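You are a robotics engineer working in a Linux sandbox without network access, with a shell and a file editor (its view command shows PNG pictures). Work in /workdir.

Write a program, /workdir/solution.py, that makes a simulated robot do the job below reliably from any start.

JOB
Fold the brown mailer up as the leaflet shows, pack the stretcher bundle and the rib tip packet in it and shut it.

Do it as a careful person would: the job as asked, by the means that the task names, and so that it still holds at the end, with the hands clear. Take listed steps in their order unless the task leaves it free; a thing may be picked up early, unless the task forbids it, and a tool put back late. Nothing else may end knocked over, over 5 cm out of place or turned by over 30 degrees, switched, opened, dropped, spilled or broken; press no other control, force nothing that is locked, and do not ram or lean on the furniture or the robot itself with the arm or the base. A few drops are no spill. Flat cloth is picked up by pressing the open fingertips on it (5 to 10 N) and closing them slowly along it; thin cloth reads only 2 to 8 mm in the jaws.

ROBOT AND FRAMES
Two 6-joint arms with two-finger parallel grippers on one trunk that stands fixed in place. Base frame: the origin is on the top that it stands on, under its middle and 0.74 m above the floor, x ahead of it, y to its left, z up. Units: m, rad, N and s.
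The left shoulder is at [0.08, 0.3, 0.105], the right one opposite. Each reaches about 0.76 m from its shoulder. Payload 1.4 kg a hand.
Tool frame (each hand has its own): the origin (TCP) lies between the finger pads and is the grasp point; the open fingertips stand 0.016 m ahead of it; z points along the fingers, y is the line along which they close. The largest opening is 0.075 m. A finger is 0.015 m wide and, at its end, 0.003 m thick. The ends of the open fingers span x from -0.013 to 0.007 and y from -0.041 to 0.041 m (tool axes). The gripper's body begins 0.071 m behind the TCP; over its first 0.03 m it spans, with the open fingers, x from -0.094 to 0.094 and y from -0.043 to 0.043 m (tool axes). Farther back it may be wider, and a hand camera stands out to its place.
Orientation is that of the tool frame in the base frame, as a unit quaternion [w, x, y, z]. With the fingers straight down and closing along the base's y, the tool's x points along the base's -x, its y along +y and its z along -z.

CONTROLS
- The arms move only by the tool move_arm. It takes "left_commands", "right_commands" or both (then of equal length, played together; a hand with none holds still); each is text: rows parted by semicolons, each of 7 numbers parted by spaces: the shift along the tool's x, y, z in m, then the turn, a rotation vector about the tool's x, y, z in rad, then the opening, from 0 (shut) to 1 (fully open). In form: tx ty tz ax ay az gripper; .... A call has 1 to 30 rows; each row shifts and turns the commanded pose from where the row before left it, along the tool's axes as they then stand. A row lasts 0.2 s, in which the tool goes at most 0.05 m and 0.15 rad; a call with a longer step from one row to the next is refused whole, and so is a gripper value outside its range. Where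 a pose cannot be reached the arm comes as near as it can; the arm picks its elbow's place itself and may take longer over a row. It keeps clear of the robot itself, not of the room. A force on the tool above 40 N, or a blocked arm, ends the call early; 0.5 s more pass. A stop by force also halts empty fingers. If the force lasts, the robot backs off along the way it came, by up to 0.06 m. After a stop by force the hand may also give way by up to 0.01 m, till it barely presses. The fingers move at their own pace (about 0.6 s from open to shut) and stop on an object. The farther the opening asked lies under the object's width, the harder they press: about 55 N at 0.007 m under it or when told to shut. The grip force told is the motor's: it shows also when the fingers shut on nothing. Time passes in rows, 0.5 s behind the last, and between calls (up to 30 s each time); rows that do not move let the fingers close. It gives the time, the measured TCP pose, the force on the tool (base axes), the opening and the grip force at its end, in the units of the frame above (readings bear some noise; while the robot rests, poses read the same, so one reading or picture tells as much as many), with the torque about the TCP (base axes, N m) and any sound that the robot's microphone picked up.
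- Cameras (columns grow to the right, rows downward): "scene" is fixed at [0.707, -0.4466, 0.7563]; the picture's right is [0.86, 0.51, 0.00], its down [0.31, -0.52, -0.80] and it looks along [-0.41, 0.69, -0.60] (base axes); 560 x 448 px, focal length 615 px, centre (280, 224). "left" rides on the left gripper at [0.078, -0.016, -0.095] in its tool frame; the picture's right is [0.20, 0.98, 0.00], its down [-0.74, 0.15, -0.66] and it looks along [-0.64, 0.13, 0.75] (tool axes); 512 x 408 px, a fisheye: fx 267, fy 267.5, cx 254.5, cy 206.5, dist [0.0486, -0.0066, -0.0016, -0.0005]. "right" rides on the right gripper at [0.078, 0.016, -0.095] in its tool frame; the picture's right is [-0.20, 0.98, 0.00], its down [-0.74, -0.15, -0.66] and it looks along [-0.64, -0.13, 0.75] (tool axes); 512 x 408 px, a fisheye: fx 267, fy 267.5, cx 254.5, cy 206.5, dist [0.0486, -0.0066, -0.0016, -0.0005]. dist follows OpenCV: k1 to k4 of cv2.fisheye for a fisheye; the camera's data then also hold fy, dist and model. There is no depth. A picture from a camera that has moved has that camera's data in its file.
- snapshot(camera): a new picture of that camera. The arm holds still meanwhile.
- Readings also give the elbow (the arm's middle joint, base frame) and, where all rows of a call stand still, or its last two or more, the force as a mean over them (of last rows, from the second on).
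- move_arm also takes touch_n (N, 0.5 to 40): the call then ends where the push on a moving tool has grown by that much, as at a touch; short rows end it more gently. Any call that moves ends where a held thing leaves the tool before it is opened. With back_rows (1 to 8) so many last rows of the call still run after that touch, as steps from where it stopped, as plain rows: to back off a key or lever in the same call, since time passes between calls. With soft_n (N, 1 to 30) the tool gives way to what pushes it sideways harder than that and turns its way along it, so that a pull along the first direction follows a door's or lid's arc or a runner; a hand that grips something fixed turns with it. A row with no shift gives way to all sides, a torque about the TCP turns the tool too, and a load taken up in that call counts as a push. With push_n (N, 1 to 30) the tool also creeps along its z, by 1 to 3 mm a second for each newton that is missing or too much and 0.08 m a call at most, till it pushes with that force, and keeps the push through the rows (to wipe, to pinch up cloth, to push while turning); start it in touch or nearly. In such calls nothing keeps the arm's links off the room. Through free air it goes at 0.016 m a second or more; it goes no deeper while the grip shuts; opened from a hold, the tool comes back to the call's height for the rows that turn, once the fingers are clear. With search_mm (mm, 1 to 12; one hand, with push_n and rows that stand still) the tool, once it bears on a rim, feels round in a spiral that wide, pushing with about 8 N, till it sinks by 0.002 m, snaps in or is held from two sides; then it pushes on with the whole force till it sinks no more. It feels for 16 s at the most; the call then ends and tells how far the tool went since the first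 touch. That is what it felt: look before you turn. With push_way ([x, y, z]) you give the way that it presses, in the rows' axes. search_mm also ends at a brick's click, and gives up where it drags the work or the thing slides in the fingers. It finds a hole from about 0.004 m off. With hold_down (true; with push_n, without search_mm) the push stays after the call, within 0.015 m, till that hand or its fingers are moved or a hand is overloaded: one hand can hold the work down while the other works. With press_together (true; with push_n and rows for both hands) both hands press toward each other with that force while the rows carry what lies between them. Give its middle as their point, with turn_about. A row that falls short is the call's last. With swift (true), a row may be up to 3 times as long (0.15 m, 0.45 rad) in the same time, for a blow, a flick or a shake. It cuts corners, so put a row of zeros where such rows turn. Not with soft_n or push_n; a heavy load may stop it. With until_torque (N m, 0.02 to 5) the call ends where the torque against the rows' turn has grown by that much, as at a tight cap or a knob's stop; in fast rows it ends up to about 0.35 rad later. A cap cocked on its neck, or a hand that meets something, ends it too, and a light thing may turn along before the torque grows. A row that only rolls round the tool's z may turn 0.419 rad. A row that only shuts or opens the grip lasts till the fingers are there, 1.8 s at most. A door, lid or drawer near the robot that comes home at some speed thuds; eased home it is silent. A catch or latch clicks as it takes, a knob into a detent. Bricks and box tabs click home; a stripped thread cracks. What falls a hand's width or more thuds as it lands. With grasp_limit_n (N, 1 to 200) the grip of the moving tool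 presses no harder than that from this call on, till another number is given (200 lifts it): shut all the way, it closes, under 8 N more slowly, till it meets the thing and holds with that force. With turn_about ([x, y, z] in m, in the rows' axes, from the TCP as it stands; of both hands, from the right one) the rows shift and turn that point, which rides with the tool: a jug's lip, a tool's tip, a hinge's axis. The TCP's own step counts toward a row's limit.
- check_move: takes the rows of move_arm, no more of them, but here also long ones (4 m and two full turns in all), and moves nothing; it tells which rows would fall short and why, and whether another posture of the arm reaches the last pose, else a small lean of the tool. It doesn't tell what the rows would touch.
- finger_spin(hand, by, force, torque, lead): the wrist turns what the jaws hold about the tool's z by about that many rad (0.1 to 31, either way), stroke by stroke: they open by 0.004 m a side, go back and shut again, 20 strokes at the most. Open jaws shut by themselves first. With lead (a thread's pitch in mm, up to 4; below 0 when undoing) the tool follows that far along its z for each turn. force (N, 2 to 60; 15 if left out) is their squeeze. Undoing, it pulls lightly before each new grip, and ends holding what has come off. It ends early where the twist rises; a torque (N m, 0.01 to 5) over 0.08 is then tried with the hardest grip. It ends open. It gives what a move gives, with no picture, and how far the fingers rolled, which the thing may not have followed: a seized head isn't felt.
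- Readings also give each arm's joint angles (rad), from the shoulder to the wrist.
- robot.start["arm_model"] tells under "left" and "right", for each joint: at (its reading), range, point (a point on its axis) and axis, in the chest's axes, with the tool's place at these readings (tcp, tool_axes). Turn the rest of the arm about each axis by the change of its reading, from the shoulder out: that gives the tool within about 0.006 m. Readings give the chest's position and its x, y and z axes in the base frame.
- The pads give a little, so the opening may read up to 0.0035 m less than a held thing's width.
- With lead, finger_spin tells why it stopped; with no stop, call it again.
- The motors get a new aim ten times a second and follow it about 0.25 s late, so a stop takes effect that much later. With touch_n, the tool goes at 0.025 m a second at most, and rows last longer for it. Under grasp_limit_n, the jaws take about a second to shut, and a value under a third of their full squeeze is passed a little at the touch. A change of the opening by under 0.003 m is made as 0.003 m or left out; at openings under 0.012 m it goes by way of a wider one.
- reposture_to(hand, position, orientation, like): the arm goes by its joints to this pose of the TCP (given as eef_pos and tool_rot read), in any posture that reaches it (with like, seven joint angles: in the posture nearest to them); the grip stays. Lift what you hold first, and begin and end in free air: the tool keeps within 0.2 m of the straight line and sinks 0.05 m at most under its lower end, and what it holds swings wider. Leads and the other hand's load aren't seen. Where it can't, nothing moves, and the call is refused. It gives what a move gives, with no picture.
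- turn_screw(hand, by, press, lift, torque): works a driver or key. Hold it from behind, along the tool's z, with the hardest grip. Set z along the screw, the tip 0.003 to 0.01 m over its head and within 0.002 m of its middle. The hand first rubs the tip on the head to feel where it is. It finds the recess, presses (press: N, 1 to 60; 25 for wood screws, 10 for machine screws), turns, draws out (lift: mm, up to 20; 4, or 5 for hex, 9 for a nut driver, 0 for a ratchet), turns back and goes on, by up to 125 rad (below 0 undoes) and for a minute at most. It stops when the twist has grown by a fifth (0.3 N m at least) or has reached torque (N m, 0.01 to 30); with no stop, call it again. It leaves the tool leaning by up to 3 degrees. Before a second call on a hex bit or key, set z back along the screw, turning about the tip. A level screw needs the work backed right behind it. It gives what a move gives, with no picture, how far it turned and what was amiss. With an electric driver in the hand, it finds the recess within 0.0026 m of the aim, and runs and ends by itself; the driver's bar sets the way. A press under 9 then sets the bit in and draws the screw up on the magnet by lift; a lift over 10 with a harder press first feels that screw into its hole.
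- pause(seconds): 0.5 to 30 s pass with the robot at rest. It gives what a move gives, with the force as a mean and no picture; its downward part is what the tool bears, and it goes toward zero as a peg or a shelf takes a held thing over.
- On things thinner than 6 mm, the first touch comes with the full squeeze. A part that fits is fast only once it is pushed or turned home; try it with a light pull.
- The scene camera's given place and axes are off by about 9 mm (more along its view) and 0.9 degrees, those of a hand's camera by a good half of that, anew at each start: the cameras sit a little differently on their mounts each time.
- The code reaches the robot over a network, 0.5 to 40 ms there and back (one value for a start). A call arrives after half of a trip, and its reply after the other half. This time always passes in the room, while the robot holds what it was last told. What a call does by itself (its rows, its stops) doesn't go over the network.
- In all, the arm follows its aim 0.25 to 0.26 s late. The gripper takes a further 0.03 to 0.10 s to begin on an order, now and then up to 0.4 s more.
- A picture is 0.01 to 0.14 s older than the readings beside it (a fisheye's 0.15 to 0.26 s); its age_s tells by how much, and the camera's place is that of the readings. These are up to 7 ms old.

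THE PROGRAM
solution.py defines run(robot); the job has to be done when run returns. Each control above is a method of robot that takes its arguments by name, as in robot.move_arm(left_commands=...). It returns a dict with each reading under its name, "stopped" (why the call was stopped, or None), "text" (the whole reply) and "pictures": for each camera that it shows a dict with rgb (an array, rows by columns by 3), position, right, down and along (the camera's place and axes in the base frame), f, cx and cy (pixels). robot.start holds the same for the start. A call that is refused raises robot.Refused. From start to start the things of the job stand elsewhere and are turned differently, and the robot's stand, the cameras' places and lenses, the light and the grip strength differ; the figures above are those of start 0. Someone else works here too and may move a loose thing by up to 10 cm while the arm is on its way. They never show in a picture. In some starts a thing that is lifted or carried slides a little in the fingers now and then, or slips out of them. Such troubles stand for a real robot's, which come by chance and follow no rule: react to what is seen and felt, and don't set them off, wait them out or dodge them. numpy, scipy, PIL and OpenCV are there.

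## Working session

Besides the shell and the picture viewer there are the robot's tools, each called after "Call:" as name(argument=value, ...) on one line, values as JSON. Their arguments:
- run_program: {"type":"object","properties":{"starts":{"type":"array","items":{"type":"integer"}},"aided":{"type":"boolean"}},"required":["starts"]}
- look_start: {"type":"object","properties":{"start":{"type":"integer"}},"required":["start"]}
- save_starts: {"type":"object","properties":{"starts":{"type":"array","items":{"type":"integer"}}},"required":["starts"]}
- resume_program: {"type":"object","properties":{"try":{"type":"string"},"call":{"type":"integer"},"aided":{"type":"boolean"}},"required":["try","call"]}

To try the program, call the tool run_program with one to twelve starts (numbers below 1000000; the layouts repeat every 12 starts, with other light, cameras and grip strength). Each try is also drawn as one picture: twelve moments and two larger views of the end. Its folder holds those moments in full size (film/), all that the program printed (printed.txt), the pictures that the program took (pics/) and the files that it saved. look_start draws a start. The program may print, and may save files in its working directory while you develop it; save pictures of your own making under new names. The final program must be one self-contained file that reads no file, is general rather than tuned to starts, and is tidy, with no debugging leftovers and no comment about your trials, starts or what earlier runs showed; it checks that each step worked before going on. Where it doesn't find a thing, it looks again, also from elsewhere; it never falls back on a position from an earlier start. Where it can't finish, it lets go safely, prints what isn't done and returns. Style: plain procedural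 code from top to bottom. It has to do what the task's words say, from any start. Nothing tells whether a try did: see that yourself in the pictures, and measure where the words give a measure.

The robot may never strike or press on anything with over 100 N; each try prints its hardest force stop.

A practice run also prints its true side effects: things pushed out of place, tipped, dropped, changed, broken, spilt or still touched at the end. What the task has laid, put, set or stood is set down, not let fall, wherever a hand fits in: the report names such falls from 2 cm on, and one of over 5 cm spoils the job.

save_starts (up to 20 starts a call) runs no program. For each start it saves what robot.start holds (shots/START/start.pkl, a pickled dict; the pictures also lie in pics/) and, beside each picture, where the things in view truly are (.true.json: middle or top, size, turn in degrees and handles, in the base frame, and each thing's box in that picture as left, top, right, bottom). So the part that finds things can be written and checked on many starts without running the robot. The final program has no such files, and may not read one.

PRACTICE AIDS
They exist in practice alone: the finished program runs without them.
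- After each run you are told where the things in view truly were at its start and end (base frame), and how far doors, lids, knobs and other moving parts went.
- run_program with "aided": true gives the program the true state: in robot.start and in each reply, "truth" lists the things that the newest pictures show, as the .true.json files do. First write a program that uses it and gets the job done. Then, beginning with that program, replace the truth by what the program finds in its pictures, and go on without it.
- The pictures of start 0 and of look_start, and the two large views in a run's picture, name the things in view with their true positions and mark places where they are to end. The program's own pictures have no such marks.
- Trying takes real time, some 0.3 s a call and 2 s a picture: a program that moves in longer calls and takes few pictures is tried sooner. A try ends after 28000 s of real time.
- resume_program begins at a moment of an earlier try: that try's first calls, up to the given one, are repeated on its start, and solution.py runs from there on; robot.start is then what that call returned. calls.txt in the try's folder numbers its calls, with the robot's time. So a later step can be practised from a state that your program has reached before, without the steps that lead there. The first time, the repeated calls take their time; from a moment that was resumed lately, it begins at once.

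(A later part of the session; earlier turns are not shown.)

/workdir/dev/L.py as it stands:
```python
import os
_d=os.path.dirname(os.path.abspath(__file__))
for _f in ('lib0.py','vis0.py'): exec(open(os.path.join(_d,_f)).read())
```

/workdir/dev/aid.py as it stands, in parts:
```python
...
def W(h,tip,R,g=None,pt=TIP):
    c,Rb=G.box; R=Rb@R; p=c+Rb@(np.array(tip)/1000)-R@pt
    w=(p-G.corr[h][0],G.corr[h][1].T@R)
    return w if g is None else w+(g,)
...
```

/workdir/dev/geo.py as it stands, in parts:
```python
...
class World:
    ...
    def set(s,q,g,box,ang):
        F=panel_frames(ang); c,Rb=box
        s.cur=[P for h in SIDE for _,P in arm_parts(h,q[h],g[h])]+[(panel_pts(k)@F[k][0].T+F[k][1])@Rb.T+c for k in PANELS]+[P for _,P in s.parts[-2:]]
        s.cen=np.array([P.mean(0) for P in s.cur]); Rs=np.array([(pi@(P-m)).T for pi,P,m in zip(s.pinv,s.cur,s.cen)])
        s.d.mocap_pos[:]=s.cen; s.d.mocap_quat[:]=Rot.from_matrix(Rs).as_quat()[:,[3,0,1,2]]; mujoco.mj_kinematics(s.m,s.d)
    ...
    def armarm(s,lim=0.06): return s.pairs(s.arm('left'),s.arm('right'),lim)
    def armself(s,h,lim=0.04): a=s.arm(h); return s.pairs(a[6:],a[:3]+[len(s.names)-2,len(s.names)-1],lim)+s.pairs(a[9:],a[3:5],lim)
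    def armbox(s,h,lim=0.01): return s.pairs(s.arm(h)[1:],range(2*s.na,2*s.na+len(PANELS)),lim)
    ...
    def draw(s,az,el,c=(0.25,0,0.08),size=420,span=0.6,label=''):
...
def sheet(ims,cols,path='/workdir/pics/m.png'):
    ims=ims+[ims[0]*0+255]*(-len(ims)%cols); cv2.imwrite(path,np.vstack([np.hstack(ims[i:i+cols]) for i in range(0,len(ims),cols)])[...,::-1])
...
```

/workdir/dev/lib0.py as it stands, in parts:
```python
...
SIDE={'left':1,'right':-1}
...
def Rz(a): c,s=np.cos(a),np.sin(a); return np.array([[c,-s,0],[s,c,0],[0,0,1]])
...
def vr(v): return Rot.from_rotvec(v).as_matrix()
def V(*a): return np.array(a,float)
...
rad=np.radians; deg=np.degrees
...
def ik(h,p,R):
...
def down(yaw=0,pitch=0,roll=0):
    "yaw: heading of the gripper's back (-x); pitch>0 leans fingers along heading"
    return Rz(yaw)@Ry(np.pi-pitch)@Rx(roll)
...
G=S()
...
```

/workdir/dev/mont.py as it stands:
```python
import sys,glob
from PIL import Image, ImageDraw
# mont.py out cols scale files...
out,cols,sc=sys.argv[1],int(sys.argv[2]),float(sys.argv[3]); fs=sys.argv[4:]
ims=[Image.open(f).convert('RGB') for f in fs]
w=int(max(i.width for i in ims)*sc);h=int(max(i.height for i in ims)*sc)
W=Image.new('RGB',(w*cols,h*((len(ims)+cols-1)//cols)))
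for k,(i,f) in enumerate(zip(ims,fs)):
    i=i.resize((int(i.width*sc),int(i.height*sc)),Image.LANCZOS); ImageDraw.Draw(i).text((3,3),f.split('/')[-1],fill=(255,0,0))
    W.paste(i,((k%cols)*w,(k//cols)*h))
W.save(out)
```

```bash
cd /workdir; cat dev/lib0.py; cat dev/aid.py
```

```text
import numpy as np, time, json, pickle, cv2
from scipy.spatial.transform import Rotation as Rot
SIDE={'left':1,'right':-1}
QLO=np.array([-2.583,-1.536,0.035,-1.536,0.035,-2.059]); QHI=np.array([3.019,2.059,3.054,1.536,3.107,2.059])
def Rx(a): c,s=np.cos(a),np.sin(a); return np.array([[1,0,0],[0,c,-s],[0,s,c]])
def Ry(a): c,s=np.cos(a),np.sin(a); return np.array([[c,0,s],[0,1,0],[-s,0,c]])
def Rz(a): c,s=np.cos(a),np.sin(a); return np.array([[c,-s,0],[s,c,0],[0,0,1]])
def qR(q): return Rot.from_quat([q[1],q[2],q[3],q[0]]).as_matrix()
def Rq(R): q=Rot.from_matrix(R).as_quat(); return [q[3],q[0],q[1],q[2]]
def rv(R): return Rot.from_matrix(R).as_rotvec()
def vr(v): return Rot.from_rotvec(v).as_matrix()
def V(*a): return np.array(a,float)
def unit(v): v=np.asarray(v,float); return v/np.linalg.norm(v)
rad=np.radians; deg=np.degrees
L2=0.264; L3=np.hypot(0.245,0.06); A3=np.arctan2(0.06,0.245); L4=0.074; L6=0.1663; OX=0.044
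def fk(h,q,full=False):
    s=SIDE[h]; R1=Rz(-s*q[0]); p2=V(0.06,0.3*s,0.105)+R1@V(0.02,0,0)
    R2=R1@Ry(q[1]); p3=p2+R2@V(0,0,L2); R3=R2@Ry(q[2]); p4=p3+R3@V(-0.06,0,0.245)
    R4=R3@Ry(q[3]); p5=p4+R4@V(0,0,L4); R5=R4@Rx(-s*(q[4]-np.pi/2)); R6=R5@Rz(-s*q[5])
    p=p5+R6@V(OX,0,L6)
    if full: return [(p2,R2),(p3,R3),(p4,R4),(p5,R5),(p,R6)]
    return p,R6
def ik(h,p,R):
    s=SIDE[h]; W=p-R@V(OX,0,L6); d=W-V(0.06,0.3*s,0.105)
    yaw=np.arctan2(d[1],d[0]); M=Rz(-yaw)@R
    pitch=np.arctan2(M[0,2],M[2,2])%(2*np.pi)
    N=Ry(-pitch)@M; b=np.arctan2(-N[1,2],N[2,2]); K=Rx(-b)@N; c=np.arctan2(K[1,0],K[0,0])
    r=np.hypot(d[0],d[1])-0.02-L4*np.sin(pitch); z=d[2]-L4*np.cos(pitch)
    cs=(r*r+z*z-L2*L2-L3*L3)/(2*L2*L3)
    e=np.arccos(np.clip(cs,-1,1)); q2=np.arctan2(r,z)-np.arctan2(L3*np.sin(e),L2+L3*np.cos(e)); q3=e+A3
    q=V(-s*yaw,q2,q3,pitch-q2-q3,np.pi/2-s*b,-s*c)
    m=min((q-QLO).min(),(QHI-q).min(),(0.97-cs)*2)
    return q,m
def frame(z,y):
    z=unit(z); y=unit(np.asarray(y,float)-z*np.dot(y,z)); return np.column_stack([np.cross(y,z),y,z])
def down(yaw=0,pitch=0,roll=0):
    "yaw: heading of the gripper's back (-x); pitch>0 leans fingers along heading"
    return Rz(yaw)@Ry(np.pi-pitch)@Rx(roll)
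class S: pass
G=S()
def init(robot):
    G.r=robot; G.last=robot.start; G.cmd={}; G.grip={}; G.log=[]; G.n=0; G.truth={}; G.shots=[]
    for h in SIDE:
        G.cmd[h]=meas(h); G.grip[h]=min(1.0,robot.start[h+'_width']/0.075)
    note(robot.start)
def note(r):
    for t in r.get('truth',[]) or []: G.truth[t['name']]=t
def meas(h):
    return np.array(G.last[h+'_eef_pos']),qR(G.last[h+'_tool_rot'])
def joints(h):
    q=G.last[h+'_joint angles']; return np.array(q[:2]+q[3:])
def took(r):
    G.last=r; G.n+=1; note(r)
    G.log.append(dict(r={k:v for k,v in r.items() if k not in('pictures','text')},cmd=dict(G.cmd),grip=dict(G.grip)))
    for k,v in r.items():
        if v and ('reach' in k or k in('stopped',) or 'sound' in k or 'heard' in k): print('  !',G.n,k,str(v)[:200])
def steps(a,b,step,turn):
    n=int(max(1,np.ceil(np.linalg.norm(b[0]-a[0])/step),np.ceil(np.linalg.norm(rv(a[1].T@b[1]))/turn)))
    w=rv(a[1].T@b[1])
    return [(a[0]+(b[0]-a[0])*i/n,a[1]@vr(w*i/n)) for i in range(1,n+1)]
def play(paths,**kw):
    "paths: hand -> list of (p,R[,grip])"
    n=max(len(p) for p in paths.values())
    for i0 in range(0,n,30):
        a={}
        for h,path in paths.items():
            rows=[]
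            for i in range(i0,min(n,i0+30)):
                w=path[min(i,len(path)-1)]; p0,R0=G.cmd[h]
                if len(w)>2: G.grip[h]=w[2]
                rows.append(' '.join('%.5f'%v for v in [*(R0.T@(w[0]-p0)),*rv(R0.T@w[1]),G.grip[h]]))
                G.cmd[h]=(np.array(w[0]),w[1])
            a[h+'_commands']=';'.join(rows)
        r=G.r.move_arm(**a,**kw); took(r)
        short=[h for h in paths if any(k.startswith(h) and 'reach' in k for k in r)]
        if r['stopped'] or short:
            for h in paths: G.cmd[h]=meas(h)
            break
    return r
def path(h,way,step=0.04,turn=0.14):
    out=[]; a=G.cmd[h]
    for w in way:
        R=a[1] if w[1] is None else w[1]
        seg=steps(a,(np.array(w[0]),R),step,turn)
        out+=[s+tuple(w[2:]) for s in seg]; a=seg[-1]
    return out
def go(h,p,R=None,grip=None,step=0.04,turn=0.14,**kw):
    return play({h:path(h,[(p,R) if grip is None else (p,R,grip)],step,turn)},**kw)
def via(h,way,step=0.04,turn=0.14,**kw): return play({h:path(h,way,step,turn)},**kw)
def jump(h,p,R):
    r=G.r.reposture_to(hand=h,position=[float(v) for v in p],orientation=[float(v) for v in Rq(R)]); G.cmd[h]=(np.array(p),R); took(r); return r
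def grip(h,g,**kw): return play({h:[G.cmd[h]+(g,)]},**kw)
def snap(c):
    r=G.r.snapshot(camera=c); G.n+=1; note(r); cam=r['pictures'][c]
    G.shots.append(dict(n=G.n,name=c,cam=cam,last={k:v for k,v in G.last.items() if k not in('pictures','text')},truth=r.get('truth'),cmd=dict(G.cmd)))
    return cam
def show(h,tag=''):
    p,R=meas(h); c=G.cmd[h]
    print(G.n,tag,h[0],'p',np.round(p*1000).astype(int),'err',np.round((p-c[0])*1000,1),np.round(deg(rv(R@c[1].T)),1),'F',G.last[h+'_contact_force'],'w',G.last[h+'_width'])
def angles(tag=''):
    T=G.truth; m=T.get('brown mailer')
    now={t['name'] for t in G.last.get('truth',[])}
    print(G.n,tag,'box',m['centre'],m['yaw'],m['tilt'],' '.join('%s=%.0f'%(''.join(w[0] for w in n.split()[2:]),t['now']) for n,t in sorted(T.items()) if 'now' in t and n.startswith('brown') and abs(t['now'])>0.9))
def dump(): pickle.dump(dict(log=G.log,shots=G.shots),open('log.pkl','wb'))
TIP=V(0.004,0,0.015)
def box_truth():
    m=G.truth['brown mailer']; c=V(*m['centre'][:2],0); th=rad(m['yaw']-90)
    return c,Rz(th)
def mounts():
    G.mount={}; G.corr={h:(np.zeros(3),np.eye(3)) for h in SIDE}
    for h in SIDE:
        cam=G.r.start['pictures'].get(h)
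        G.mount[h],q=fit_mount(cam,mount_of(cam,meas(h)),G.last[h+'_width'])
def save_state(name): pickle.dump(dict(mount=G.mount,corr=G.corr,cmd=G.cmd,grip=G.grip,truth=G.truth),open(name,'wb'))
def load_state(path): G.__dict__.update(pickle.load(open(path,'rb')))
def tool(h):
    p,R=meas(h); return p+G.corr[h][0],G.corr[h][1]@R
def locate(h,spans=(40,30,24,16,10,6,4,3,3)):
    cam=snap(h); c,Rb=box_truth(); tp,tR=tool(h); mp,mR=G.mount[h]
    p,R,n,e=fit_flat(cam,Rb.T@(tp+tR@mp-c),Rb.T@tR@mR,spans)
    tR=Rb@R@mR.T; tp=c+Rb@p-tR@mp; p0,R0=meas(h); G.corr[h]=(tp-p0,tR@R0.T)
    print(G.n,'locate',h,n,round(e,2),(G.corr[h][0]*1000).round(1),deg(rv(G.corr[h][1])).round(1))
def W(h,tip,R,g=None,pt=TIP):
    c,Rb=G.box; R=Rb@R; p=c+Rb@(np.array(tip)/1000)-R@pt
    w=(p-G.corr[h][0],G.corr[h][1].T@R)
    return w if g is None else w+(g,)
def tipat(h,pt=TIP):
    c,Rb=G.box; p,R=tool(h); return (Rb.T@(p+R@pt-c)*1000).round(1)
def st(h,tag=''):
    angles('%s %s tip %s F %s'%(tag,h[0],tipat(h),G.last[h+'_contact_force']))
def D(yaw=0,pitch=0,roll=0): return down(rad(yaw),rad(pitch),rad(roll))
def SC(az,el,up):
    z=V(np.cos(rad(az))*np.cos(rad(el)),np.sin(rad(az))*np.cos(rad(el)),-np.sin(rad(el)))
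    return frame(z,V(0,0,up))
def LOW(up,g=1.0): return V(0.001,-up*(0.0375*g+0.001),0.016)
```

```bash
cd /workdir; cat dev/vis0.py; cat dev/geo.py; cat dev/body.py
```

```text
from scipy.ndimage import map_coordinates
T_CARD=0.003
def mirror(P): return [(x,-y) for x,y in P[::-1]]
def flipx(P): return [(-x,y) for x,y in P[::-1]]
def build_panels():
    ear=[(55.5,97.3),(114,97.3),(114,100),(111.5,126),(96,145.3),(59,145.3),(55.5,141)]
    notch=[(116.5-11*np.cos(a),11*np.sin(a)) for a in np.linspace(-np.pi/2,np.pi/2,7)]
    P={'base':(None,None,None,[(-54,-100.7),(54,-100.7),(54,100.7),(-54,100.7)]),
       'fw':('base',(54,0),(0,-1),[(54,-97.3),(116.5,-97.3)]+notch+[(116.5,97.3),(54,97.3)]),
       'bw':('base',(-54,0),(0,1),[(-117,-97.3),(-54,-97.3),(-54,97.3),(-117,97.3)]),
       'l':('bw',(-117,0),(0,1),[(-222,-89.4),(-117,-89.4),(-117,89.4),(-222,89.4)]),
       'lt':('l',(-222,0),(0,1),[(-222,-86.5),(-222,86.5),(-262,86.5),(-271,84),(-277.5,77.5),(-280,68.5),(-280,-68.5),(-277.5,-77.5),(-271,-84),(-262,-86.5)])}
    half={'fe':('fw',97.3,ear),'be':('bw',97.3,flipx(ear)),
          'ow':('base',100.7,[(-54,100.7),(54,100.7),(54,163.7),(-54,163.7)]),
          'wt':('ow',163.7,[(-54,163.7),(54,163.7),(54,170.7),(-54,170.7)]),
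          'iw':('wt',170.7,[(-50,170.7),(50,170.7),(50,231),(-50,231)]),
          'lw':('l',89.4,[(-218,89.4),(-120,89.4),(-123,108),(-132,125),(-146,138),(-164,145),(-198,145)])}
    for s,sg in (('r',1),('l',-1)):
        for k,(par,y,poly) in half.items():
            P[s+k]=(s+par if par in half else par,(0,sg*y),(sg,0),poly if sg>0 else mirror(poly))
    return {k:(par,None if o is None else V(o[0]/1000,o[1]/1000,T_CARD/2),None if a is None else V(*a,0),np.array(poly)/1000) for k,(par,o,a,poly) in P.items()}
PANELS=build_panels()
def panel_frames(ang):
    F={}
    for k,(par,o,a,_) in PANELS.items():
        if par is None: F[k]=(np.eye(3),np.zeros(3)); continue
        R=vr(a*rad(ang.get(k,0.0))); Rp,tp=F[par]
        F[k]=(Rp@R,tp+Rp@(o-R@o))
    return F
def lens(cam,d):
    x,y,z=d[...,0],d[...,1],d[...,2]
    if 'dist' in cam:
        r=np.hypot(x,y)+1e-12; th=np.arctan2(r,z); k=cam['dist']; t2=th*th
        t=th*(1+t2*(k[0]+t2*(k[1]+t2*(k[2]+t2*k[3]))))+np.where(th>1.45,10,0)
        return np.stack([cam['cx']+cam['f']*t*x/r,cam['cy']+cam['fy']*t*y/r],-1)
    z=np.maximum(z,1e-3)
    return np.stack([cam['cx']+cam['f']*x/z,cam['cy']+cam['f']*y/z],-1)
def cam_pose(cam): return np.array(cam['position']),np.column_stack([cam['right'],cam['down'],cam['along']])
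def inside(poly,p):
    a=poly[:,None,:]; b=np.roll(poly,-1,0)[:,None,:]; x,y=p[None,:,0],p[None,:,1]
    c=((a[...,1]>y)!=(b[...,1]>y))&(x<a[...,0]+(y-a[...,1])*(b[...,0]-a[...,0])/(b[...,1]-a[...,1]+1e-12))
    return c.sum(0)%2==1
def flat_outline(step=0.004):
    pts=[];nrm=[]
    for k,(_,_,_,poly) in PANELS.items():
        for a,b in zip(poly,np.roll(poly,-1,0)):
            n=max(1,int(np.linalg.norm(b-a)/step)); t=unit(b-a)
            for i in range(n): pts.append(a+(b-a)*(i+0.5)/n); nrm.append((t[1],-t[0]))
    pts=np.array(pts);nrm=np.array(nrm); keep=np.ones(len(pts),bool)
    for _,_,_,poly in PANELS.values():
        for d in (0.001,0.005): keep&=~inside(poly,pts+d*nrm)
    return pts[keep],nrm[keep]
OUT_P,OUT_N=flat_outline()
def sample(img,uv):
    uv=uv.astype(np.float32)
    return cv2.remap(img,uv[...,0],uv[...,1],cv2.INTER_LINEAR,borderValue=0)
def fit_flat(cam,p,R,spans=(24,16,10,6,4,3),prior=(0.02,0.08)):
    "camera pose (p,R) in the box frame refined on the card/table outline"
    img=cv2.GaussianBlur(cam['rgb'].astype(np.float32),(0,0),0.7); p0,R0=p.copy(),R.copy()
    for span in spans:
        seen=((p[:2]-OUT_P)*OUT_N).sum(1)>0
        P=np.column_stack([OUT_P,np.where(seen,0.0005,T_CARD)]); T=np.column_stack([-OUT_N[:,1],OUT_N[:,0],0*OUT_N[:,0]])
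        uv=lens(cam,(P-p)@R); t=lens(cam,(P+0.001*T-p)@R)-uv; t/=np.linalg.norm(t,axis=1)[:,None]+1e-9
        n=np.column_stack([-t[:,1],t[:,0]])
        s=np.arange(-span-3,span+3.01,0.5); prof=sample(img,uv[:,None]+s[None,:,None]*n[:,None])
        ch=(prof[...,0]-prof[...,1])/(prof.sum(-1)+30); red=np.log(prof[...,0]+10)
        g=red[:,4:-8]-red[:,8:-4]; ok=(ch[:,:-12]>0.03)&(ch[:,12:]<-0.03)
        g=np.where(ok,g,0); j=g.argmax(1); i=np.arange(len(j)); good=(g[i,j]>0.15)&(j>0)&(j<g.shape[1]-1)
        jj=np.clip(j,1,g.shape[1]-2); a,b,c=g[i,jj-1],g[i,jj],g[i,jj+1]
        off=s[6:-6][j]+0.5*np.clip(0.5*(a-c)/(a-2*b+c-1e-9),-0.5,0.5)
        P,n,tg=P[good],n[good],(uv+off[:,None]*n)[good]
        for it in range(4):
            f=lambda d:((lens(cam,(P-p-d[:3])@(vr(d[3:])@R))-tg)*n).sum(1)
            r=f(np.zeros(6)); J=np.column_stack([(f(e*1e-5)-r)/1e-5 for e in np.eye(6)])
            w=1/(1+(r/max(0.7,span/4))**2); W=np.diag([1/prior[0]**2]*3+[1/prior[1]**2]*3)*9
            d=-np.linalg.solve(J.T@(J*w[:,None])+W,J.T@(w*r)+W@np.r_[p-p0,rv(R@R0.T)])
            p=p+d[:3]; R=vr(d[3:])@R
    return p,R,len(r),np.median(np.abs(r))
def draw_model(cam,p,R,ang,scale=2,col=(255,0,255)):
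    im=cv2.resize(cam['rgb'],None,fx=scale,fy=scale,interpolation=cv2.INTER_CUBIC); F=panel_frames(ang)
    for k,(_,_,_,poly) in PANELS.items():
        pts=np.vstack([np.linspace(a,b,12) for a,b in zip(poly,np.roll(poly,-1,0))])
        P=np.column_stack([pts,np.full(len(pts),T_CARD/2)])@F[k][0].T+F[k][1]
        uv=(lens(cam,(P-p)@R)+0.5)*scale-0.5
        for a,b in zip(uv[:-1],uv[1:]):
            if max(np.abs(a).max(),np.abs(b).max())<700*scale: cv2.line(im,tuple((a*16).astype(int)),tuple((b*16).astype(int)),col,1,cv2.LINE_AA,4)
    return im
FINGER=np.array([(7,15,-33),(7,6.6,-14),(7,3.7,1),(7,2.4,9),(6,1.9,14.5),(5,1.2,15.9),(4,0.3,15.6),(-4,0,15.3),(-9.5,0,11),(-13,0,6.8),(-21,0,-3),(-30,0,-15.5)])/1000
def mount_of(cam,tool):
    p,R=cam_pose(cam); return tool[1].T@(p-tool[0]),tool[1].T@R
def fit_mount(cam,mount,width):
    "camera place in the tool frame, from the outline of the open fingers"
    img=np.log(cv2.GaussianBlur(cam['rgb'].astype(np.float32).max(2),(0,0),0.8)+15)
    P=[];T=[];sgn=[]
    for sg in (-1,1):
        F=FINGER*[1,sg,1]+[0,sg*width/2,0]
        for a,b in zip(F[:-1],F[1:]):
            n=int(np.clip(np.linalg.norm(b-a)/0.003,2,5))
            for i in range(n): P.append(a+(b-a)*(i+0.5)/n); T.append(unit(b-a)); sgn.append(sg)
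    P,T,sgn=np.array(P),np.array(T),np.array(sgn); p0,R0=mount
    uv=lens(cam,(P-p0)@R0); t=lens(cam,(P+1e-4*T-p0)@R0)-uv; t/=np.linalg.norm(t,axis=1)[:,None]
    n=np.column_stack([-t[:,1],t[:,0]])*sgn[:,None]
    g=np.arange(-0.012,0.0121,0.001); D=np.stack(np.meshgrid(g,g,g[::3]*1.5),-1).reshape(-1,3)@R0.T
    uv=lens(cam,(P[None]-p0-D[:,None])@R0)
    score=np.clip(sample(img,uv+2*n)-sample(img,uv-2*n),-0.1,0.35).mean(1)
    p=p0+D[score.argmax()]; R=R0
    for span in (4,3,2,2):
        uv=lens(cam,(P-p)@R); s=np.arange(-span-1,span+1.01,0.25); prof=np.exp(sample(img,uv[:,None]+s[None,:,None]*n[:,None]))
        g=prof[:,8:]-prof[:,:-8]; j=g.argmax(1); w0=(g.max(1)>8)*1.0; tg=uv+s[4:-4][j][:,None]*n
        for it in range(3):
            f=lambda d:((lens(cam,(P-p-d[:3])@(vr(d[3:])@R))-tg)*n).sum(1)
            r=f(np.zeros(6)); J=np.column_stack([(f(e*1e-5)-r)/1e-5 for e in np.eye(6)])
            w=w0/(1+(r/0.7)**2); W=np.diag([1/0.005**2]*3+[1/0.003**2]*3)
            d=-np.linalg.solve(J.T@(J*w[:,None])+W,J.T@(w*r)+W@np.r_[p-p0,rv(R@R0.T)])
            p=p+d[:3]; R=vr(d[3:])@R
    G.dbg=(lens(cam,(P-p)@R),r*w0)
    return (p,R),np.mean((np.abs(r)<1)*w0)
from L import *
import os
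exec(open(os.path.join(os.path.dirname(os.path.abspath(__file__)),'body.py')).read())
exec(open(os.path.join(os.path.dirname(os.path.abspath(__file__)),'aid.py')).read())
import mujoco
from scipy.spatial import ConvexHull
Q0=V(0,0.4,1.3,1.4,np.pi/2,0)
def panel_pts(k):
    poly=PANELS[k][3]; return np.vstack([np.column_stack([poly,np.full(len(poly),z)]) for z in (0,T_CARD)])
class World:
    def __init__(s):
        s.parts=[(h[0].upper()+'.'+n,P) for h in SIDE for n,P in arm_parts(h,Q0,0)]+[(k,panel_pts(k)) for k in PANELS]
        s.parts+=[('trunk',cyl_pts(2,(0,0,0),0.048,0,0.075)),('pole',cyl_pts(2,(0,0,0),0.022,0.07,0.8))]
        x='<mujoco><asset>'+''.join('<mesh name="m%d" vertex="%s"/>'%(i,' '.join(map(str,(P-P.mean(0)).ravel()))) for i,(n,P) in enumerate(s.parts))+'</asset><worldbody>'
        x+=''.join('<body mocap="true"><geom type="mesh" mesh="m%d"/></body>'%i for i in range(len(s.parts)))+'</worldbody></mujoco>'
        s.m=mujoco.MjModel.from_xml_string(x); s.d=mujoco.MjData(s.m); s.names=[n for n,_ in s.parts]
        s.na=len(arm_parts('left',Q0,0)); s.cur=[P for _,P in s.parts]; s.rad=np.array([np.linalg.norm(P-P.mean(0),axis=1).max() for P in s.cur])
        s.pinv=[np.linalg.pinv(P-P.mean(0)) for P in s.cur]; s.edge=0.33
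    def set(s,q,g,box,ang):
        F=panel_frames(ang); c,Rb=box
        s.cur=[P for h in SIDE for _,P in arm_parts(h,q[h],g[h])]+[(panel_pts(k)@F[k][0].T+F[k][1])@Rb.T+c for k in PANELS]+[P for _,P in s.parts[-2:]]
        s.cen=np.array([P.mean(0) for P in s.cur]); Rs=np.array([(pi@(P-m)).T for pi,P,m in zip(s.pinv,s.cur,s.cen)])
        s.d.mocap_pos[:]=s.cen; s.d.mocap_quat[:]=Rot.from_matrix(Rs).as_quat()[:,[3,0,1,2]]; mujoco.mj_kinematics(s.m,s.d)
    def pairs(s,A,B,lim):
        out=[]; A=np.array(A);B=np.array(B)
        near=np.linalg.norm(s.cen[A][:,None]-s.cen[B][None],axis=2)-s.rad[A][:,None]-s.rad[B][None]<lim
        for i,j in zip(*np.nonzero(near)):
            d=mujoco.mj_geomDistance(s.m,s.d,int(A[i]),int(B[j]),lim,None)
            if d<lim: out.append((round(d*1000),s.names[A[i]],s.names[B[j]]))
        return sorted(out)
    def arm(s,h): o=0 if h=='left' else s.na; return list(range(o,o+s.na))
    def armarm(s,lim=0.06): return s.pairs(s.arm('left'),s.arm('right'),lim)
    def armself(s,h,lim=0.04): a=s.arm(h); return s.pairs(a[6:],a[:3]+[len(s.names)-2,len(s.names)-1],lim)+s.pairs(a[9:],a[3:5],lim)
    def armbox(s,h,lim=0.01): return s.pairs(s.arm(h)[1:],range(2*s.na,2*s.na+len(PANELS)),lim)
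    def armtable(s,h):
        return sorted((round(P[P[:,0]<s.edge,2].min()*1000),s.names[i]) for i in s.arm(h)[1:] for P in [s.cur[i]] if (P[:,0]<s.edge).any())
    def draw(s,az,el,c=(0.25,0,0.08),size=420,span=0.6,label=''):
        f=V(np.cos(rad(az))*np.cos(rad(el)),np.sin(rad(az))*np.cos(rad(el)),-np.sin(rad(el))); r=unit(np.cross(f,V(0,0,1))); d=np.cross(f,r); M=np.column_stack([r,d,f])
        im=np.full((size,size,3),255,np.uint8); Z=np.full((size,size),1e9); k=size/span
        tb=box_pts((-0.2,s.edge),(-0.45,0.75),(-0.02,-0.0005))
        for n,P in list(zip(s.names,s.cur))+[('table',tb)]:
            col=V(*((90,110,200) if n[:2]=='L.' else (200,100,100) if n[:2]=='R.' else (120,170,120) if n=='table' else (130,130,130) if n in('trunk','pole') else (215,170,100)))
            X=(P-c)@M*k+[size/2,size/2,0]; H=ConvexHull(X)
            for t,e in zip(H.simplices,H.equations):
                if e[2]>=-1e-3: continue
                T=X[t]; x0,y0=np.clip(np.floor(T[:,:2].min(0)).astype(int),0,size); x1,y1=np.clip(np.ceil(T[:,:2].max(0)).astype(int)+1,0,size)
                if x1<=x0 or y1<=y0: continue
                m=np.zeros((y1-y0,x1-x0),np.uint8); cv2.fillConvexPoly(m,((T[:,:2]-[x0,y0])*16).astype(np.int32),1,8,4)
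                yy,xx=np.mgrid[y0:y1,x0:x1]; z=np.clip(-(e[0]*xx+e[1]*yy+e[3])/e[2],T[:,2].min(),T[:,2].max()); w=(m>0)&(z<Z[y0:y1,x0:x1])
                Z[y0:y1,x0:x1][w]=z[w]; im[y0:y1,x0:x1][w]=np.clip(col*(0.65+0.45*np.dot(e[:3],unit((-0.4,-0.5,-0.75)))),0,255)
        im[np.abs(cv2.Laplacian(np.minimum(Z,1e4),-1))>4]//=2
        cv2.putText(im,label,(4,14),0,0.45,(0,0,0),1); return im
def sheet(ims,cols,path='/workdir/pics/m.png'):
    ims=ims+[ims[0]*0+255]*(-len(ims)%cols); cv2.imwrite(path,np.vstack([np.hstack(ims[i:i+cols]) for i in range(0,len(ims),cols)])[...,::-1])
def qof(r,h): q=r[h+'_joint angles']; return np.array(q[:2]+q[3:])
if __name__=='__main__':
    w=World(); L=pickle.load(open('../runs/011_start5/log.pkl','rb'))['log']; ims=[]
    for i,e in enumerate(L):
        r=e['r']; short=any('reach' in k for k in r)
        if short or i in(9,12):
            w.set({h:qof(r,h) for h in SIDE},e['grip'],(V(0.246,0.088,0),Rz(rad(-4))),{'fw':43,'lfe':15}); print(i,short,w.armarm()[:2])
            if not short:
                w.set({h:ik(h,*e['cmd'][h])[0] for h in SIDE},e['grip'],(V(0.246,0.088,0),Rz(rad(-4))),{'fw':43,'lfe':15}); print(' cmd',w.armarm()[:2])
    ims=[w.draw(180,30),w.draw(180,89),w.draw(90,10)]; sheet(ims,3)
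    L=pickle.load(open('../runs/004_start5/log.pkl','rb'))['log']
    for i,e in enumerate(L[:12]):
        r=e['r']; w.set({h:qof(r,h) for h in SIDE},e['grip'],(V(0.246,0.088,0),Rz(0)),{}); print(i,any('body' in str(v) for v in r.values()),w.armself('left')[:2])
def box_pts(x,y,z): return np.array([(a,b,c) for a in x for b in y for c in z],float)
def cyl_pts(ax,c,r,l0,l1,n=10):
    a=np.arange(n)*2*np.pi/n; e=np.eye(3); u,v=e[(ax+1)%3],e[(ax+2)%3]
    return np.vstack([np.array(c)+l*e[ax]+r*(np.cos(a)[:,None]*u+np.sin(a)[:,None]*v) for l in (l0,l1)])
def finger_parts(sg,w):
    def slab(prof):
        th=lambda z:np.interp(z,[-0.071,-0.058,-0.014,0.016],[0.023,0.023,0.0066,0.002])
        return np.array([(x,sg*(w/2+t),z) for x,z in prof for t in (0,th(z))])
    return [slab([(0.007,0.0155),(-0.004,0.0155),(-0.013,0.007),(-0.029,-0.014),(0.007,-0.014)]),
            slab([(0.007,-0.014),(-0.029,-0.014),(-0.06,-0.04),(-0.06,-0.071),(0.007,-0.071),(0.007,-0.058)]),
            slab([(-0.06,-0.04),(-0.094,-0.052),(-0.094,-0.071),(-0.06,-0.071)])]
def arm_parts(h,q,g):
    s=SIDE[h]; F=fk(h,q,True); out=[('base',cyl_pts(2,(0.06,0.3*s,0),0.036,0,0.07))]
    def add(n,i,P): out.append((n,P@F[i][1].T+F[i][0]))
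    add('sh',0,cyl_pts(1,(0,0,0),0.036,-0.035,0.035))
    add('upper',0,box_pts((-0.028,0.028),(-0.028,0.028),(0.02,0.25)))
    add('elbow',1,cyl_pts(1,(0,0,0),0.036,-0.035,0.035))
    add('elbow',1,np.vstack([box_pts((-0.03,0.03),(-0.03,0.03),(0,)),box_pts((-0.085,-0.035),(-0.03,0.03),(0.03,0.07))]))
    add('fore',1,box_pts((-0.085,-0.035),(-0.025,0.025),(0.05,0.22)))
    add('j4',2,cyl_pts(1,(0,0,0),0.031,-0.034,0.034))
    add('l4',2,np.vstack([box_pts((-0.028,0.028),(-0.034,0.034),(0,)),box_pts((-0.05,0.0),(-0.03,0.03),(0.04,))]))
    add('j5',2,cyl_pts(0,(0,0,L4),0.031,-0.098,-0.035))
    add('j6',4,cyl_pts(2,(-OX,0,0),0.031,-0.2,-0.095))
    add('plate',4,box_pts((-0.094,0.009),(-0.043,0.043),(-0.1,-0.071)))
    add('cam',4,box_pts((0.072,0.097),(-0.016*s-0.011,-0.016*s+0.011),(-0.117,-0.093)))
    add('stick',4,np.vstack([box_pts((0.075,),(-0.016*s-0.005,-0.016*s+0.005),(-0.11,-0.1)),box_pts((-0.015,),(-0.005,0.005),(-0.118,-0.108))]))
    for sg in (1,-1):
        for i,P in enumerate(finger_parts(sg,g*0.075)): add('f%d%s'%(i,'+' if sg>0 else '-'),4,P)
    return out
```

View /workdir/start0/pics/000_scene.png

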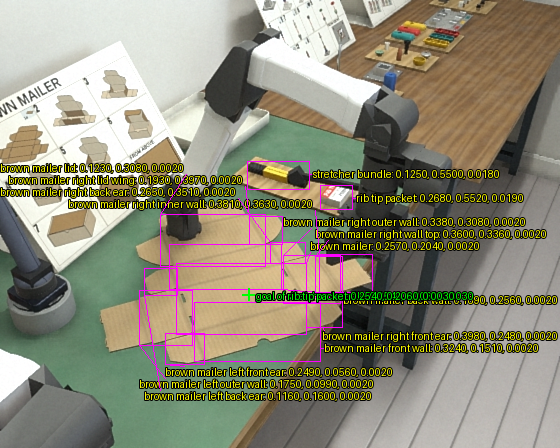

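```bash
cd /workdir; cat dev/e6.py; echo ------; cat dev/e7.py; echo -----; python3 -c "
import json
t=json.load(open('shots/5/pics/000_scene.true.json'))
t=t if isinstance(t,list) else t.get('things',t)
for x in t: print({k:v for k,v in x.items() if k!='box'})
" | cut -c1-330; cat runs/011_start5/printed.txt | cut -c1-200
```

```text
def run(robot):
    init(robot); mounts(); G.box=box_truth(); l,r='left','right'
    try:
        R=D(-40)
        jump(l,*W(l,(-40,10,60),R)); locate(l)
        via(l,[W(l,(-40,10,15),R,0),W(l,(-40,10,-10),R)],step=0.01); st(l)
        via(l,[W(l,(88,-30,-10),R)],step=0.008); st(l)
        via(l,[W(l,(78,-25,60),R)],step=0.01); st(l)
        G.box=box_truth(); R=D(-30)
        via(l,[W(l,(-20,50,60),R)]); locate(l)
        via(l,[W(l,(-20,50,15),R,0),W(l,(-20,50,-20),R)],step=0.01); st(l)
        G.box=box_truth(); R=SC(90,25,1); pt=LOW(1)
        jump(r,*W(r,(100,-175,50),R,pt=pt)); locate(r)
        def mv(x,y,z,tag=''):
            via(r,[W(r,(x,y,z),R,pt=pt)],step=0.005); angles('%s %s %s'%(tag,tipat(r,pt),G.last['right_contact_force']))
        mv(100,-165,-25); mv(100,-75,-25); snap(r)
        for a in (0,10,20,30,45):
            mv(54+46*np.cos(rad(a)),-75,46*np.sin(rad(a)),a)
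        snap(r); mv(100,-75,-10,'back')
        for x in (80,65,50,35,20,5):
            mv(x,-75,32,'push'); mv(100,-75,5,'back')
            took(robot.pause(seconds=10)); angles('wait')
        snap(l); snap('scene'); snap(r)
        save_state('state.pkl')
    finally: dump()
------
def run(robot):
    init(robot); load_state('/workdir/runs/010_start5/state.pkl'); G.truth={}; note(robot.start); l,r='left','right'
    for h in SIDE: G.cmd[h]=meas(h)
    G.grip={l:0,r:1}; snap('scene'); G.box=box_truth()
    try:
        R=D(-140)
        jump(l,*W(l,(35,0,60),R)); locate(l)
        via(l,[W(l,(35,0,15),R,0),W(l,(35,0,-25),R)],step=0.01); st(l)
        G.box=box_truth(); R=SC(90,20,1); pt=LOW(1)
        jump(r,*W(r,(108,-175,50),R,pt=pt))
        def mv(x,y,z,tag=''):
            via(r,[W(r,(x,y,z),R,pt=pt)],step=0.005); angles('%s %s %s'%(tag,tipat(r,pt),G.last['right_contact_force']))
        mv(108,-165,-30); mv(108,-75,-30)
        for x,z in ((108,0),(108,15),(106,30),(102,45),(92,60)):
            mv(x,-75,z)
        snap(r); snap('scene')
        mv(110,-75,-10,'back')
        for x,z in ((80,60),(60,55),(40,45)):
            mv(105,-75,25); mv(x,-75,z,'push'); mv(110,-75,5,'back')
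            took(robot.pause(seconds=10)); angles('wait')
        snap(l); snap('scene'); snap(r)
        save_state('state.pkl')
    finally: dump()
-----
{'name': 'brown mailer', 'centre': [0.166, 0.118, 0.002], 'size': [0.201, 0.108, 0.003], 'yaw': 87.0, 'tilt': 0, 'foot_top_z': [0.0, 0.003]}
{'name': 'stretcher bundle', 'centre': [0.071, 0.634, 0.018], 'size': [0.144, 0.022, 0.018], 'yaw': 77.0, 'tilt': 0, 'foot_top_z': [0.009, 0.027]}
{'name': 'brown mailer inside', 'top': [0.162, 0.118, 0.003], 'size': [0.157, 0.081], 'yaw': 87.0}
{'name': 'rib tip packet', 'centre': [0.034, 0.496, 0.019], 'size': [0.07, 0.045, 0.019], 'yaw': -12.0, 'tilt': 0, 'foot_top_z': [0.009, 0.028]}
{'name': 'brown mailer right front ear', 'centre': [0.258, 0.234, 0.002], 'handles': [[0.255, 0.252, 0.002]], 'moves': 'turns', 'axis': [1.0, -0.06, 0.0], 'pivot': [0.258, 0.21, 0.002], 'now': -0.0, 'shut_open': [90.0, 0.0]}
{'name': 'brown mailer right inner wall', 'centre': [0.178, 0.319, 0.002], 'handles': [[0.18, 0.342, 0.002]], 'moves': 'turns', 'axis': [1.0, -0.06, 0.0], 'pivot': [0.177, 0.288, 0.002], 'now': 0.0, 'shut_open': [90.0, 0.0]}
{'name': 'brown mailer right wall top', 'centre': [0.176, 0.285, 0.002], 'moves': 'turns', 'axis': [1.0, -0.06, 0.0], 'pivot': [0.176, 0.281, 0.002], 'now': 0.0, 'shut_open': [90.0, 0.0]}
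{'name': 'brown mailer right outer wall', 'centre': [0.174, 0.25, 0.002], 'moves': 'turns', 'axis': [1.0, -0.06, 0.0], 'pivot': [0.172, 0.218, 0.002], 'now': -0.0, 'shut_open': [90.0, 0.0]}
{'name': 'brown mailer front wall', 'centre': [0.251, 0.113, 0.002], 'moves': 'turns', 'axis': [-0.06, -1.0, 0.0], 'pivot': [0.22, 0.114, 0.002], 'now': 0.0, 'shut_open': [90.0, 0.0]}
{'name': 'brown mailer right back ear', 'centre': [0.09, 0.244, 0.002], 'handles': [[0.095, 0.262, 0.002]], 'moves': 'turns', 'axis': [1.0, -0.06, 0.0], 'pivot': [0.086, 0.22, 0.002], 'now': 0.0, 'shut_open': [90.0, 0.0]}
{'name': 'brown mailer left inner wall', 'centre': [0.154, -0.084, 0.002], 'handles': [[0.153, -0.107, 0.002]], 'moves': 'turns', 'axis': [-1.0, 0.06, 0.0], 'pivot': [0.156, -0.053, 0.002], 'now': 0.0, 'shut_open': [90.0, 0.0]}
{'name': 'brown mailer left front ear', 'centre': [0.243, -0.008, 0.002], 'handles': [[0.238, -0.026, 0.002]], 'moves': 'turns', 'axis': [-1.0, 0.06, 0.0], 'pivot': [0.247, 0.015, 0.002], 'now': -0.0, 'shut_open': [90.0, 0.0]}
{'name': 'brown mailer left wall top', 'centre': [0.156, -0.049, 0.002], 'moves': 'turns', 'axis': [-1.0, 0.06, 0.0], 'pivot': [0.157, -0.046, 0.002], 'now': 0.0, 'shut_open': [90.0, 0.0]}
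{'name': 'brown mailer back wall', 'centre': [0.081, 0.123, 0.002], 'moves': 'turns', 'axis': [0.06, 1.0, 0.0], 'pivot': [0.112, 0.121, 0.002], 'now': -0.0, 'shut_open': [90.0, 0.0]}
{'name': 'brown mailer left outer wall', 'centre': [0.158, -0.015, 0.002], 'moves': 'turns', 'axis': [-1.0, 0.06, 0.0], 'pivot': [0.16, 0.017, 0.002], 'now': -0.0, 'shut_open': [90.0, 0.0]}
{'name': 'brown mailer right lid wing', 'centre': [0.004, 0.24, 0.002], 'handles': [[-0.005, 0.264, 0.002]], 'moves': 'turns', 'axis': [1.0, -0.06, 0.0], 'pivot': [0.004, 0.217, 0.002], 'now': 0.0, 'shut_open': [90.0, 0.0]}
3 locate left 128 0.36 [ 5.9  5.  -5.6] [ 3.3  0.7 -2.1]
4  l tip [36.3 -0.6  0.3] F [-1.5, -2.3, 17.7] box [0.245, 0.088, 0.002] 86.0 0 
6  [ 111.6 -165.9  -25.7] [1.2, -1.5, 3.2] box [0.245, 0.088, 0.002] 86.0 0 
7  [105.3 -77.5 -27.6] [-2.7, -2.3, 2.7] box [0.245, 0.088, 0.002] 86.0 0 
8  [103.5 -79.   -7.9] [-1.0, -0.8, -4.8] box [0.245, 0.088, 0.002] 86.0 0 lfe=6
9  [103.5 -78.9   3.6] [0.0, -0.5, -3.6] box [0.246, 0.088, 0.002] 86.0 0 fw=3 lfe=17
10  [102.9 -81.    9.7] [0.2, -0.2, -7.7] box [0.246, 0.088, 0.002] 86.0 0 fw=11 lfe=18
11  [102.4 -82.9  15.3] [3.4, 1.8, -8.9] box [0.246, 0.088, 0.002] 86.0 0 fw=17 lfe=20
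12  [ 97.1 -84.6  29.3] [4.2, 0.9, -8.6] box [0.246, 0.088, 0.002] 86.0 0 fw=36 lfe=19
15 back [108.3 -74.6 -11.6] [-3.8, -1.9, 2.6] box [0.246, 0.088, 0.002] 87.0 0 fw=15 lfe=7
16  [104.4 -76.2  14.9] [1.1, 1.2, -4.1] box [0.246, 0.088, 0.002] 87.0 0 fw=19 lfe=16
17 push [ 93.4 -80.8  37.9] [6.0, 2.0, -6.4] box [0.246, 0.088, 0.002] 87.0 0 fw=49 lfe=16
18 back [107.  -74.1   1.8] [-2.4, -0.3, 2.3] box [0.246, 0.088, 0.002] 87.0 0 fw=22 lfe=7
19 wait box [0.246, 0.088, 0.002] 87.0 0 fw=22 lfe=7
20  [105.1 -74.3  16.2] [2.8, 0.6, -1.9] box [0.246, 0.088, 0.002] 87.0 0 fw=22 lfe=14
  ! 21 right hand out of reach, approached as far as the arm can row 8 (row 8: the arm would meet the other arm; short by 0.004 m and 0.0 rad)
21 push [ 95.6 -76.2  33.4] [8.0, 1.1, -4.0] box [0.246, 0.088, 0.002] 86.0 0 fw=43 lfe=17
22 back [ 91.1 -72.3  12.6] [-3.6, -2.9, 3.3] box [0.246, 0.088, 0.002] 86.0 0 fw=25 lfe=13
23 wait box [0.247, 0.088, 0.002] 87.0 0 fw=24 lfe=13
24  [ 87.5 -74.5  18.4] [2.6, 1.5, -7.1] box [0.247, 0.088, 0.002] 86.0 0 fw=34 lfe=13
  ! 25 right hand out of reach, approached as far as the arm can row 5 (row 5: the arm would meet the other arm; short by 0.005 m and 0.0 rad)
25 push [ 85.4 -75.4  24. ] [7.8, 2.6, -5.7] box [0.247, 0.088, 0.002] 86.0 0 fw=43 lfe=14
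26 back [ 92.1 -73.5  13.2] [-1.7, -1.8, 2.6] box [0.247, 0.088, 0.002] 86.0 0 fw=25 lfe=12
27 wait box [0.247, 0.088, 0.002] 86.0 0 fw=25 lfe=12
```

```bash
cd /workdir; ls shots/5/pics shots/5 runs/011_start5 runs/011_start5/*; python3 dev/mont.py pics/m.png 4 0.75 $(for s in 0 1 2 3 4 5 6 7 8 9 10 11; do echo shots/$s/pics/000_scene.png; done)
```

```text
runs/011_start5/calls.txt
runs/011_start5/film.png
runs/011_start5/log.pkl
runs/011_start5/printed.txt
runs/011_start5/solution.py
runs/011_start5/state.pkl

runs/011_start5:
calls.txt
film
film.png
log.pkl
pics
printed.txt
solution.py
state.pkl

runs/011_start5/film:
00_0s.png
01_8s.png
02_15s.png
03_23s.png
04_29s.png
05_30s.png
06_41s.png
07_51s.png
08_57s.png
09_68s.png
10_83s.png
11_83s.png

runs/011_start5/pics:
007_scene.json
007_scene.png
009_left.json
009_left.png
022_right.json
022_right.png
023_scene.json
023_scene.png
043_left.json
043_left.png
044_scene.json
044_scene.png
045_right.json
045_right.png

shots/5:
pics
start.pkl

shots/5/pics:
000_left.json
000_left.png
000_left.true.json
000_right.json
000_right.png
000_right.true.json
000_scene.json
000_scene.png
000_scene.true.json
```

View /workdir/pics/m.png

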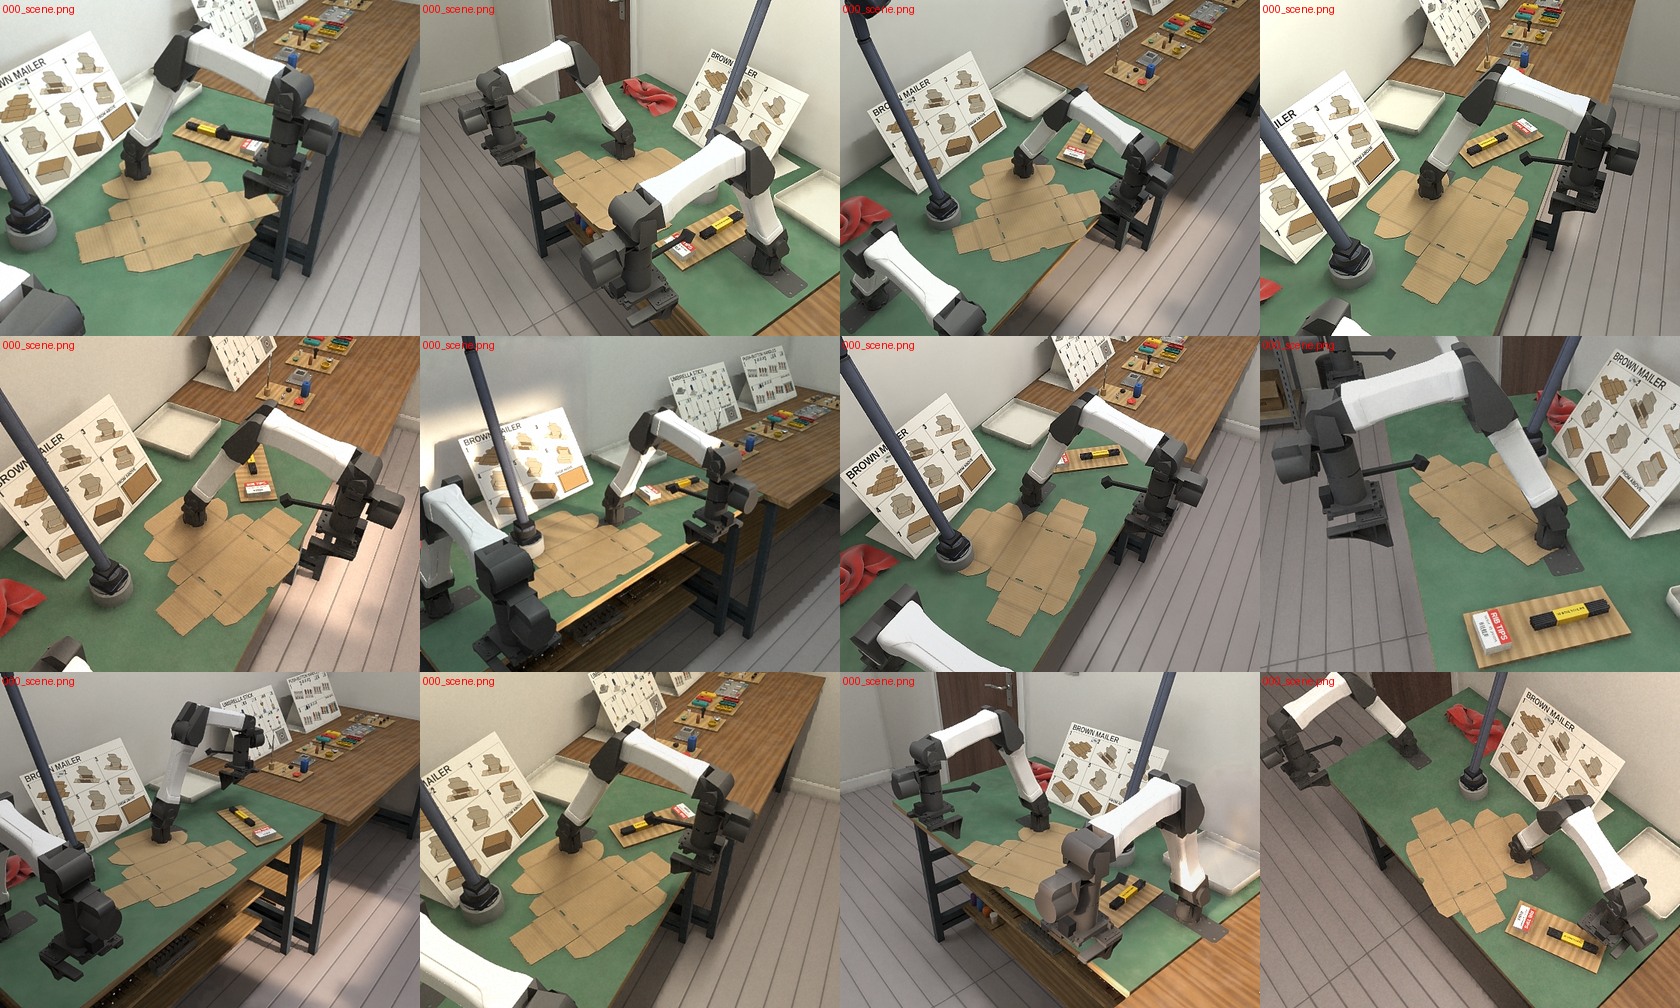

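```bash
cd /workdir; tail -5 runs/011_start5/calls.txt | cut -c1-150; cat >> dev/aid.py <<'EOF'
def P(az,lean,yaw):
    "fingers lean by `lean` deg toward azimuth az; gripper's back heads to yaw"
    return vr(rad(lean)*V(np.sin(rad(az)),-np.cos(rad(az)),0))@down(rad(yaw))
EOF
cd dev; cat > t1.py <<'EOF'
from geo import *
w=World(); G.box=(V(0.247,0.088,0),Rz(rad(-4))); G.corr={h:(np.zeros(3),np.eye(3)) for h in SIDE}
print(P(90,30,90).round(2))
ims=[]
RL=P(-110,25,-110); 
for a in (25,90,135,170):
    RR=P(110,35,60)
    tip=(54+50*np.cos(rad(a))+6*np.sin(rad(a)),-45,50*np.sin(rad(a))-6*np.cos(rad(a)))
    ql,ml=ik('left',*W('left',(-25,60,3),RL)); qr,mr=ik('right',*W('right',tip,RR))
    w.set({'left':ql,'right':qr},{'left':0,'right':0},G.box,{'fw':a}); print(a,round(ml,2),round(mr,2),w.armarm()[:2],w.armbox('right')[:3],w.armbox('left')[:3],w.armself('left')[:1],w.armself('right')[:1])
    ims.append(w.draw(180,30))
sheet(ims,4)
EOF
python3 t1.py
```

```text
31 72.5 s move_arm
32 83.0 s pause
33 83.0 s snapshot
34 83.0 s snapshot
35 83.0 s snapshot
[[-0.   -1.    0.  ]
 [-0.87  0.    0.5 ]
 [-0.5   0.   -0.87]]
25 0.67 0.73 [] [(-10, 'R.f0+', 'fw'), (-8, 'R.f0-', 'fw'), (6, 'R.f1-', 'fw')] [(-2, 'L.f0+', 'base'), (-2, 'L.f0-', 'base')] [] []
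90 0.67 0.72 [(0, 'L.j5', 'R.plate'), (54, 'L.j5', 'R.f2+')] [(1, 'R.f0+', 'fw'), (3, 'R.f0-', 'fw')] [(-2, 'L.f0+', 'base'), (-2, 'L.f0-', 'base')] [] []
135 0.67 0.85 [(25, 'L.j5', 'R.plate'), (38, 'L.j5', 'R.f2+')] [(1, 'R.f0+', 'fw'), (1, 'R.f0-', 'fw')] [(-2, 'L.f0+', 'base'), (-2, 'L.f0-', 'base')] [] []
170 0.67 0.98 [(34, 'L.plate', 'R.plate'), (41, 'L.j5', 'R.plate')] [(1, 'R.f0+', 'fw'), (1, 'R.f0-', 'fw'), (9, 'R.f0-', 'base')] [(-2, 'L.f0+', 'base'), (-2, 'L.f0-', 'base')] [] []
```

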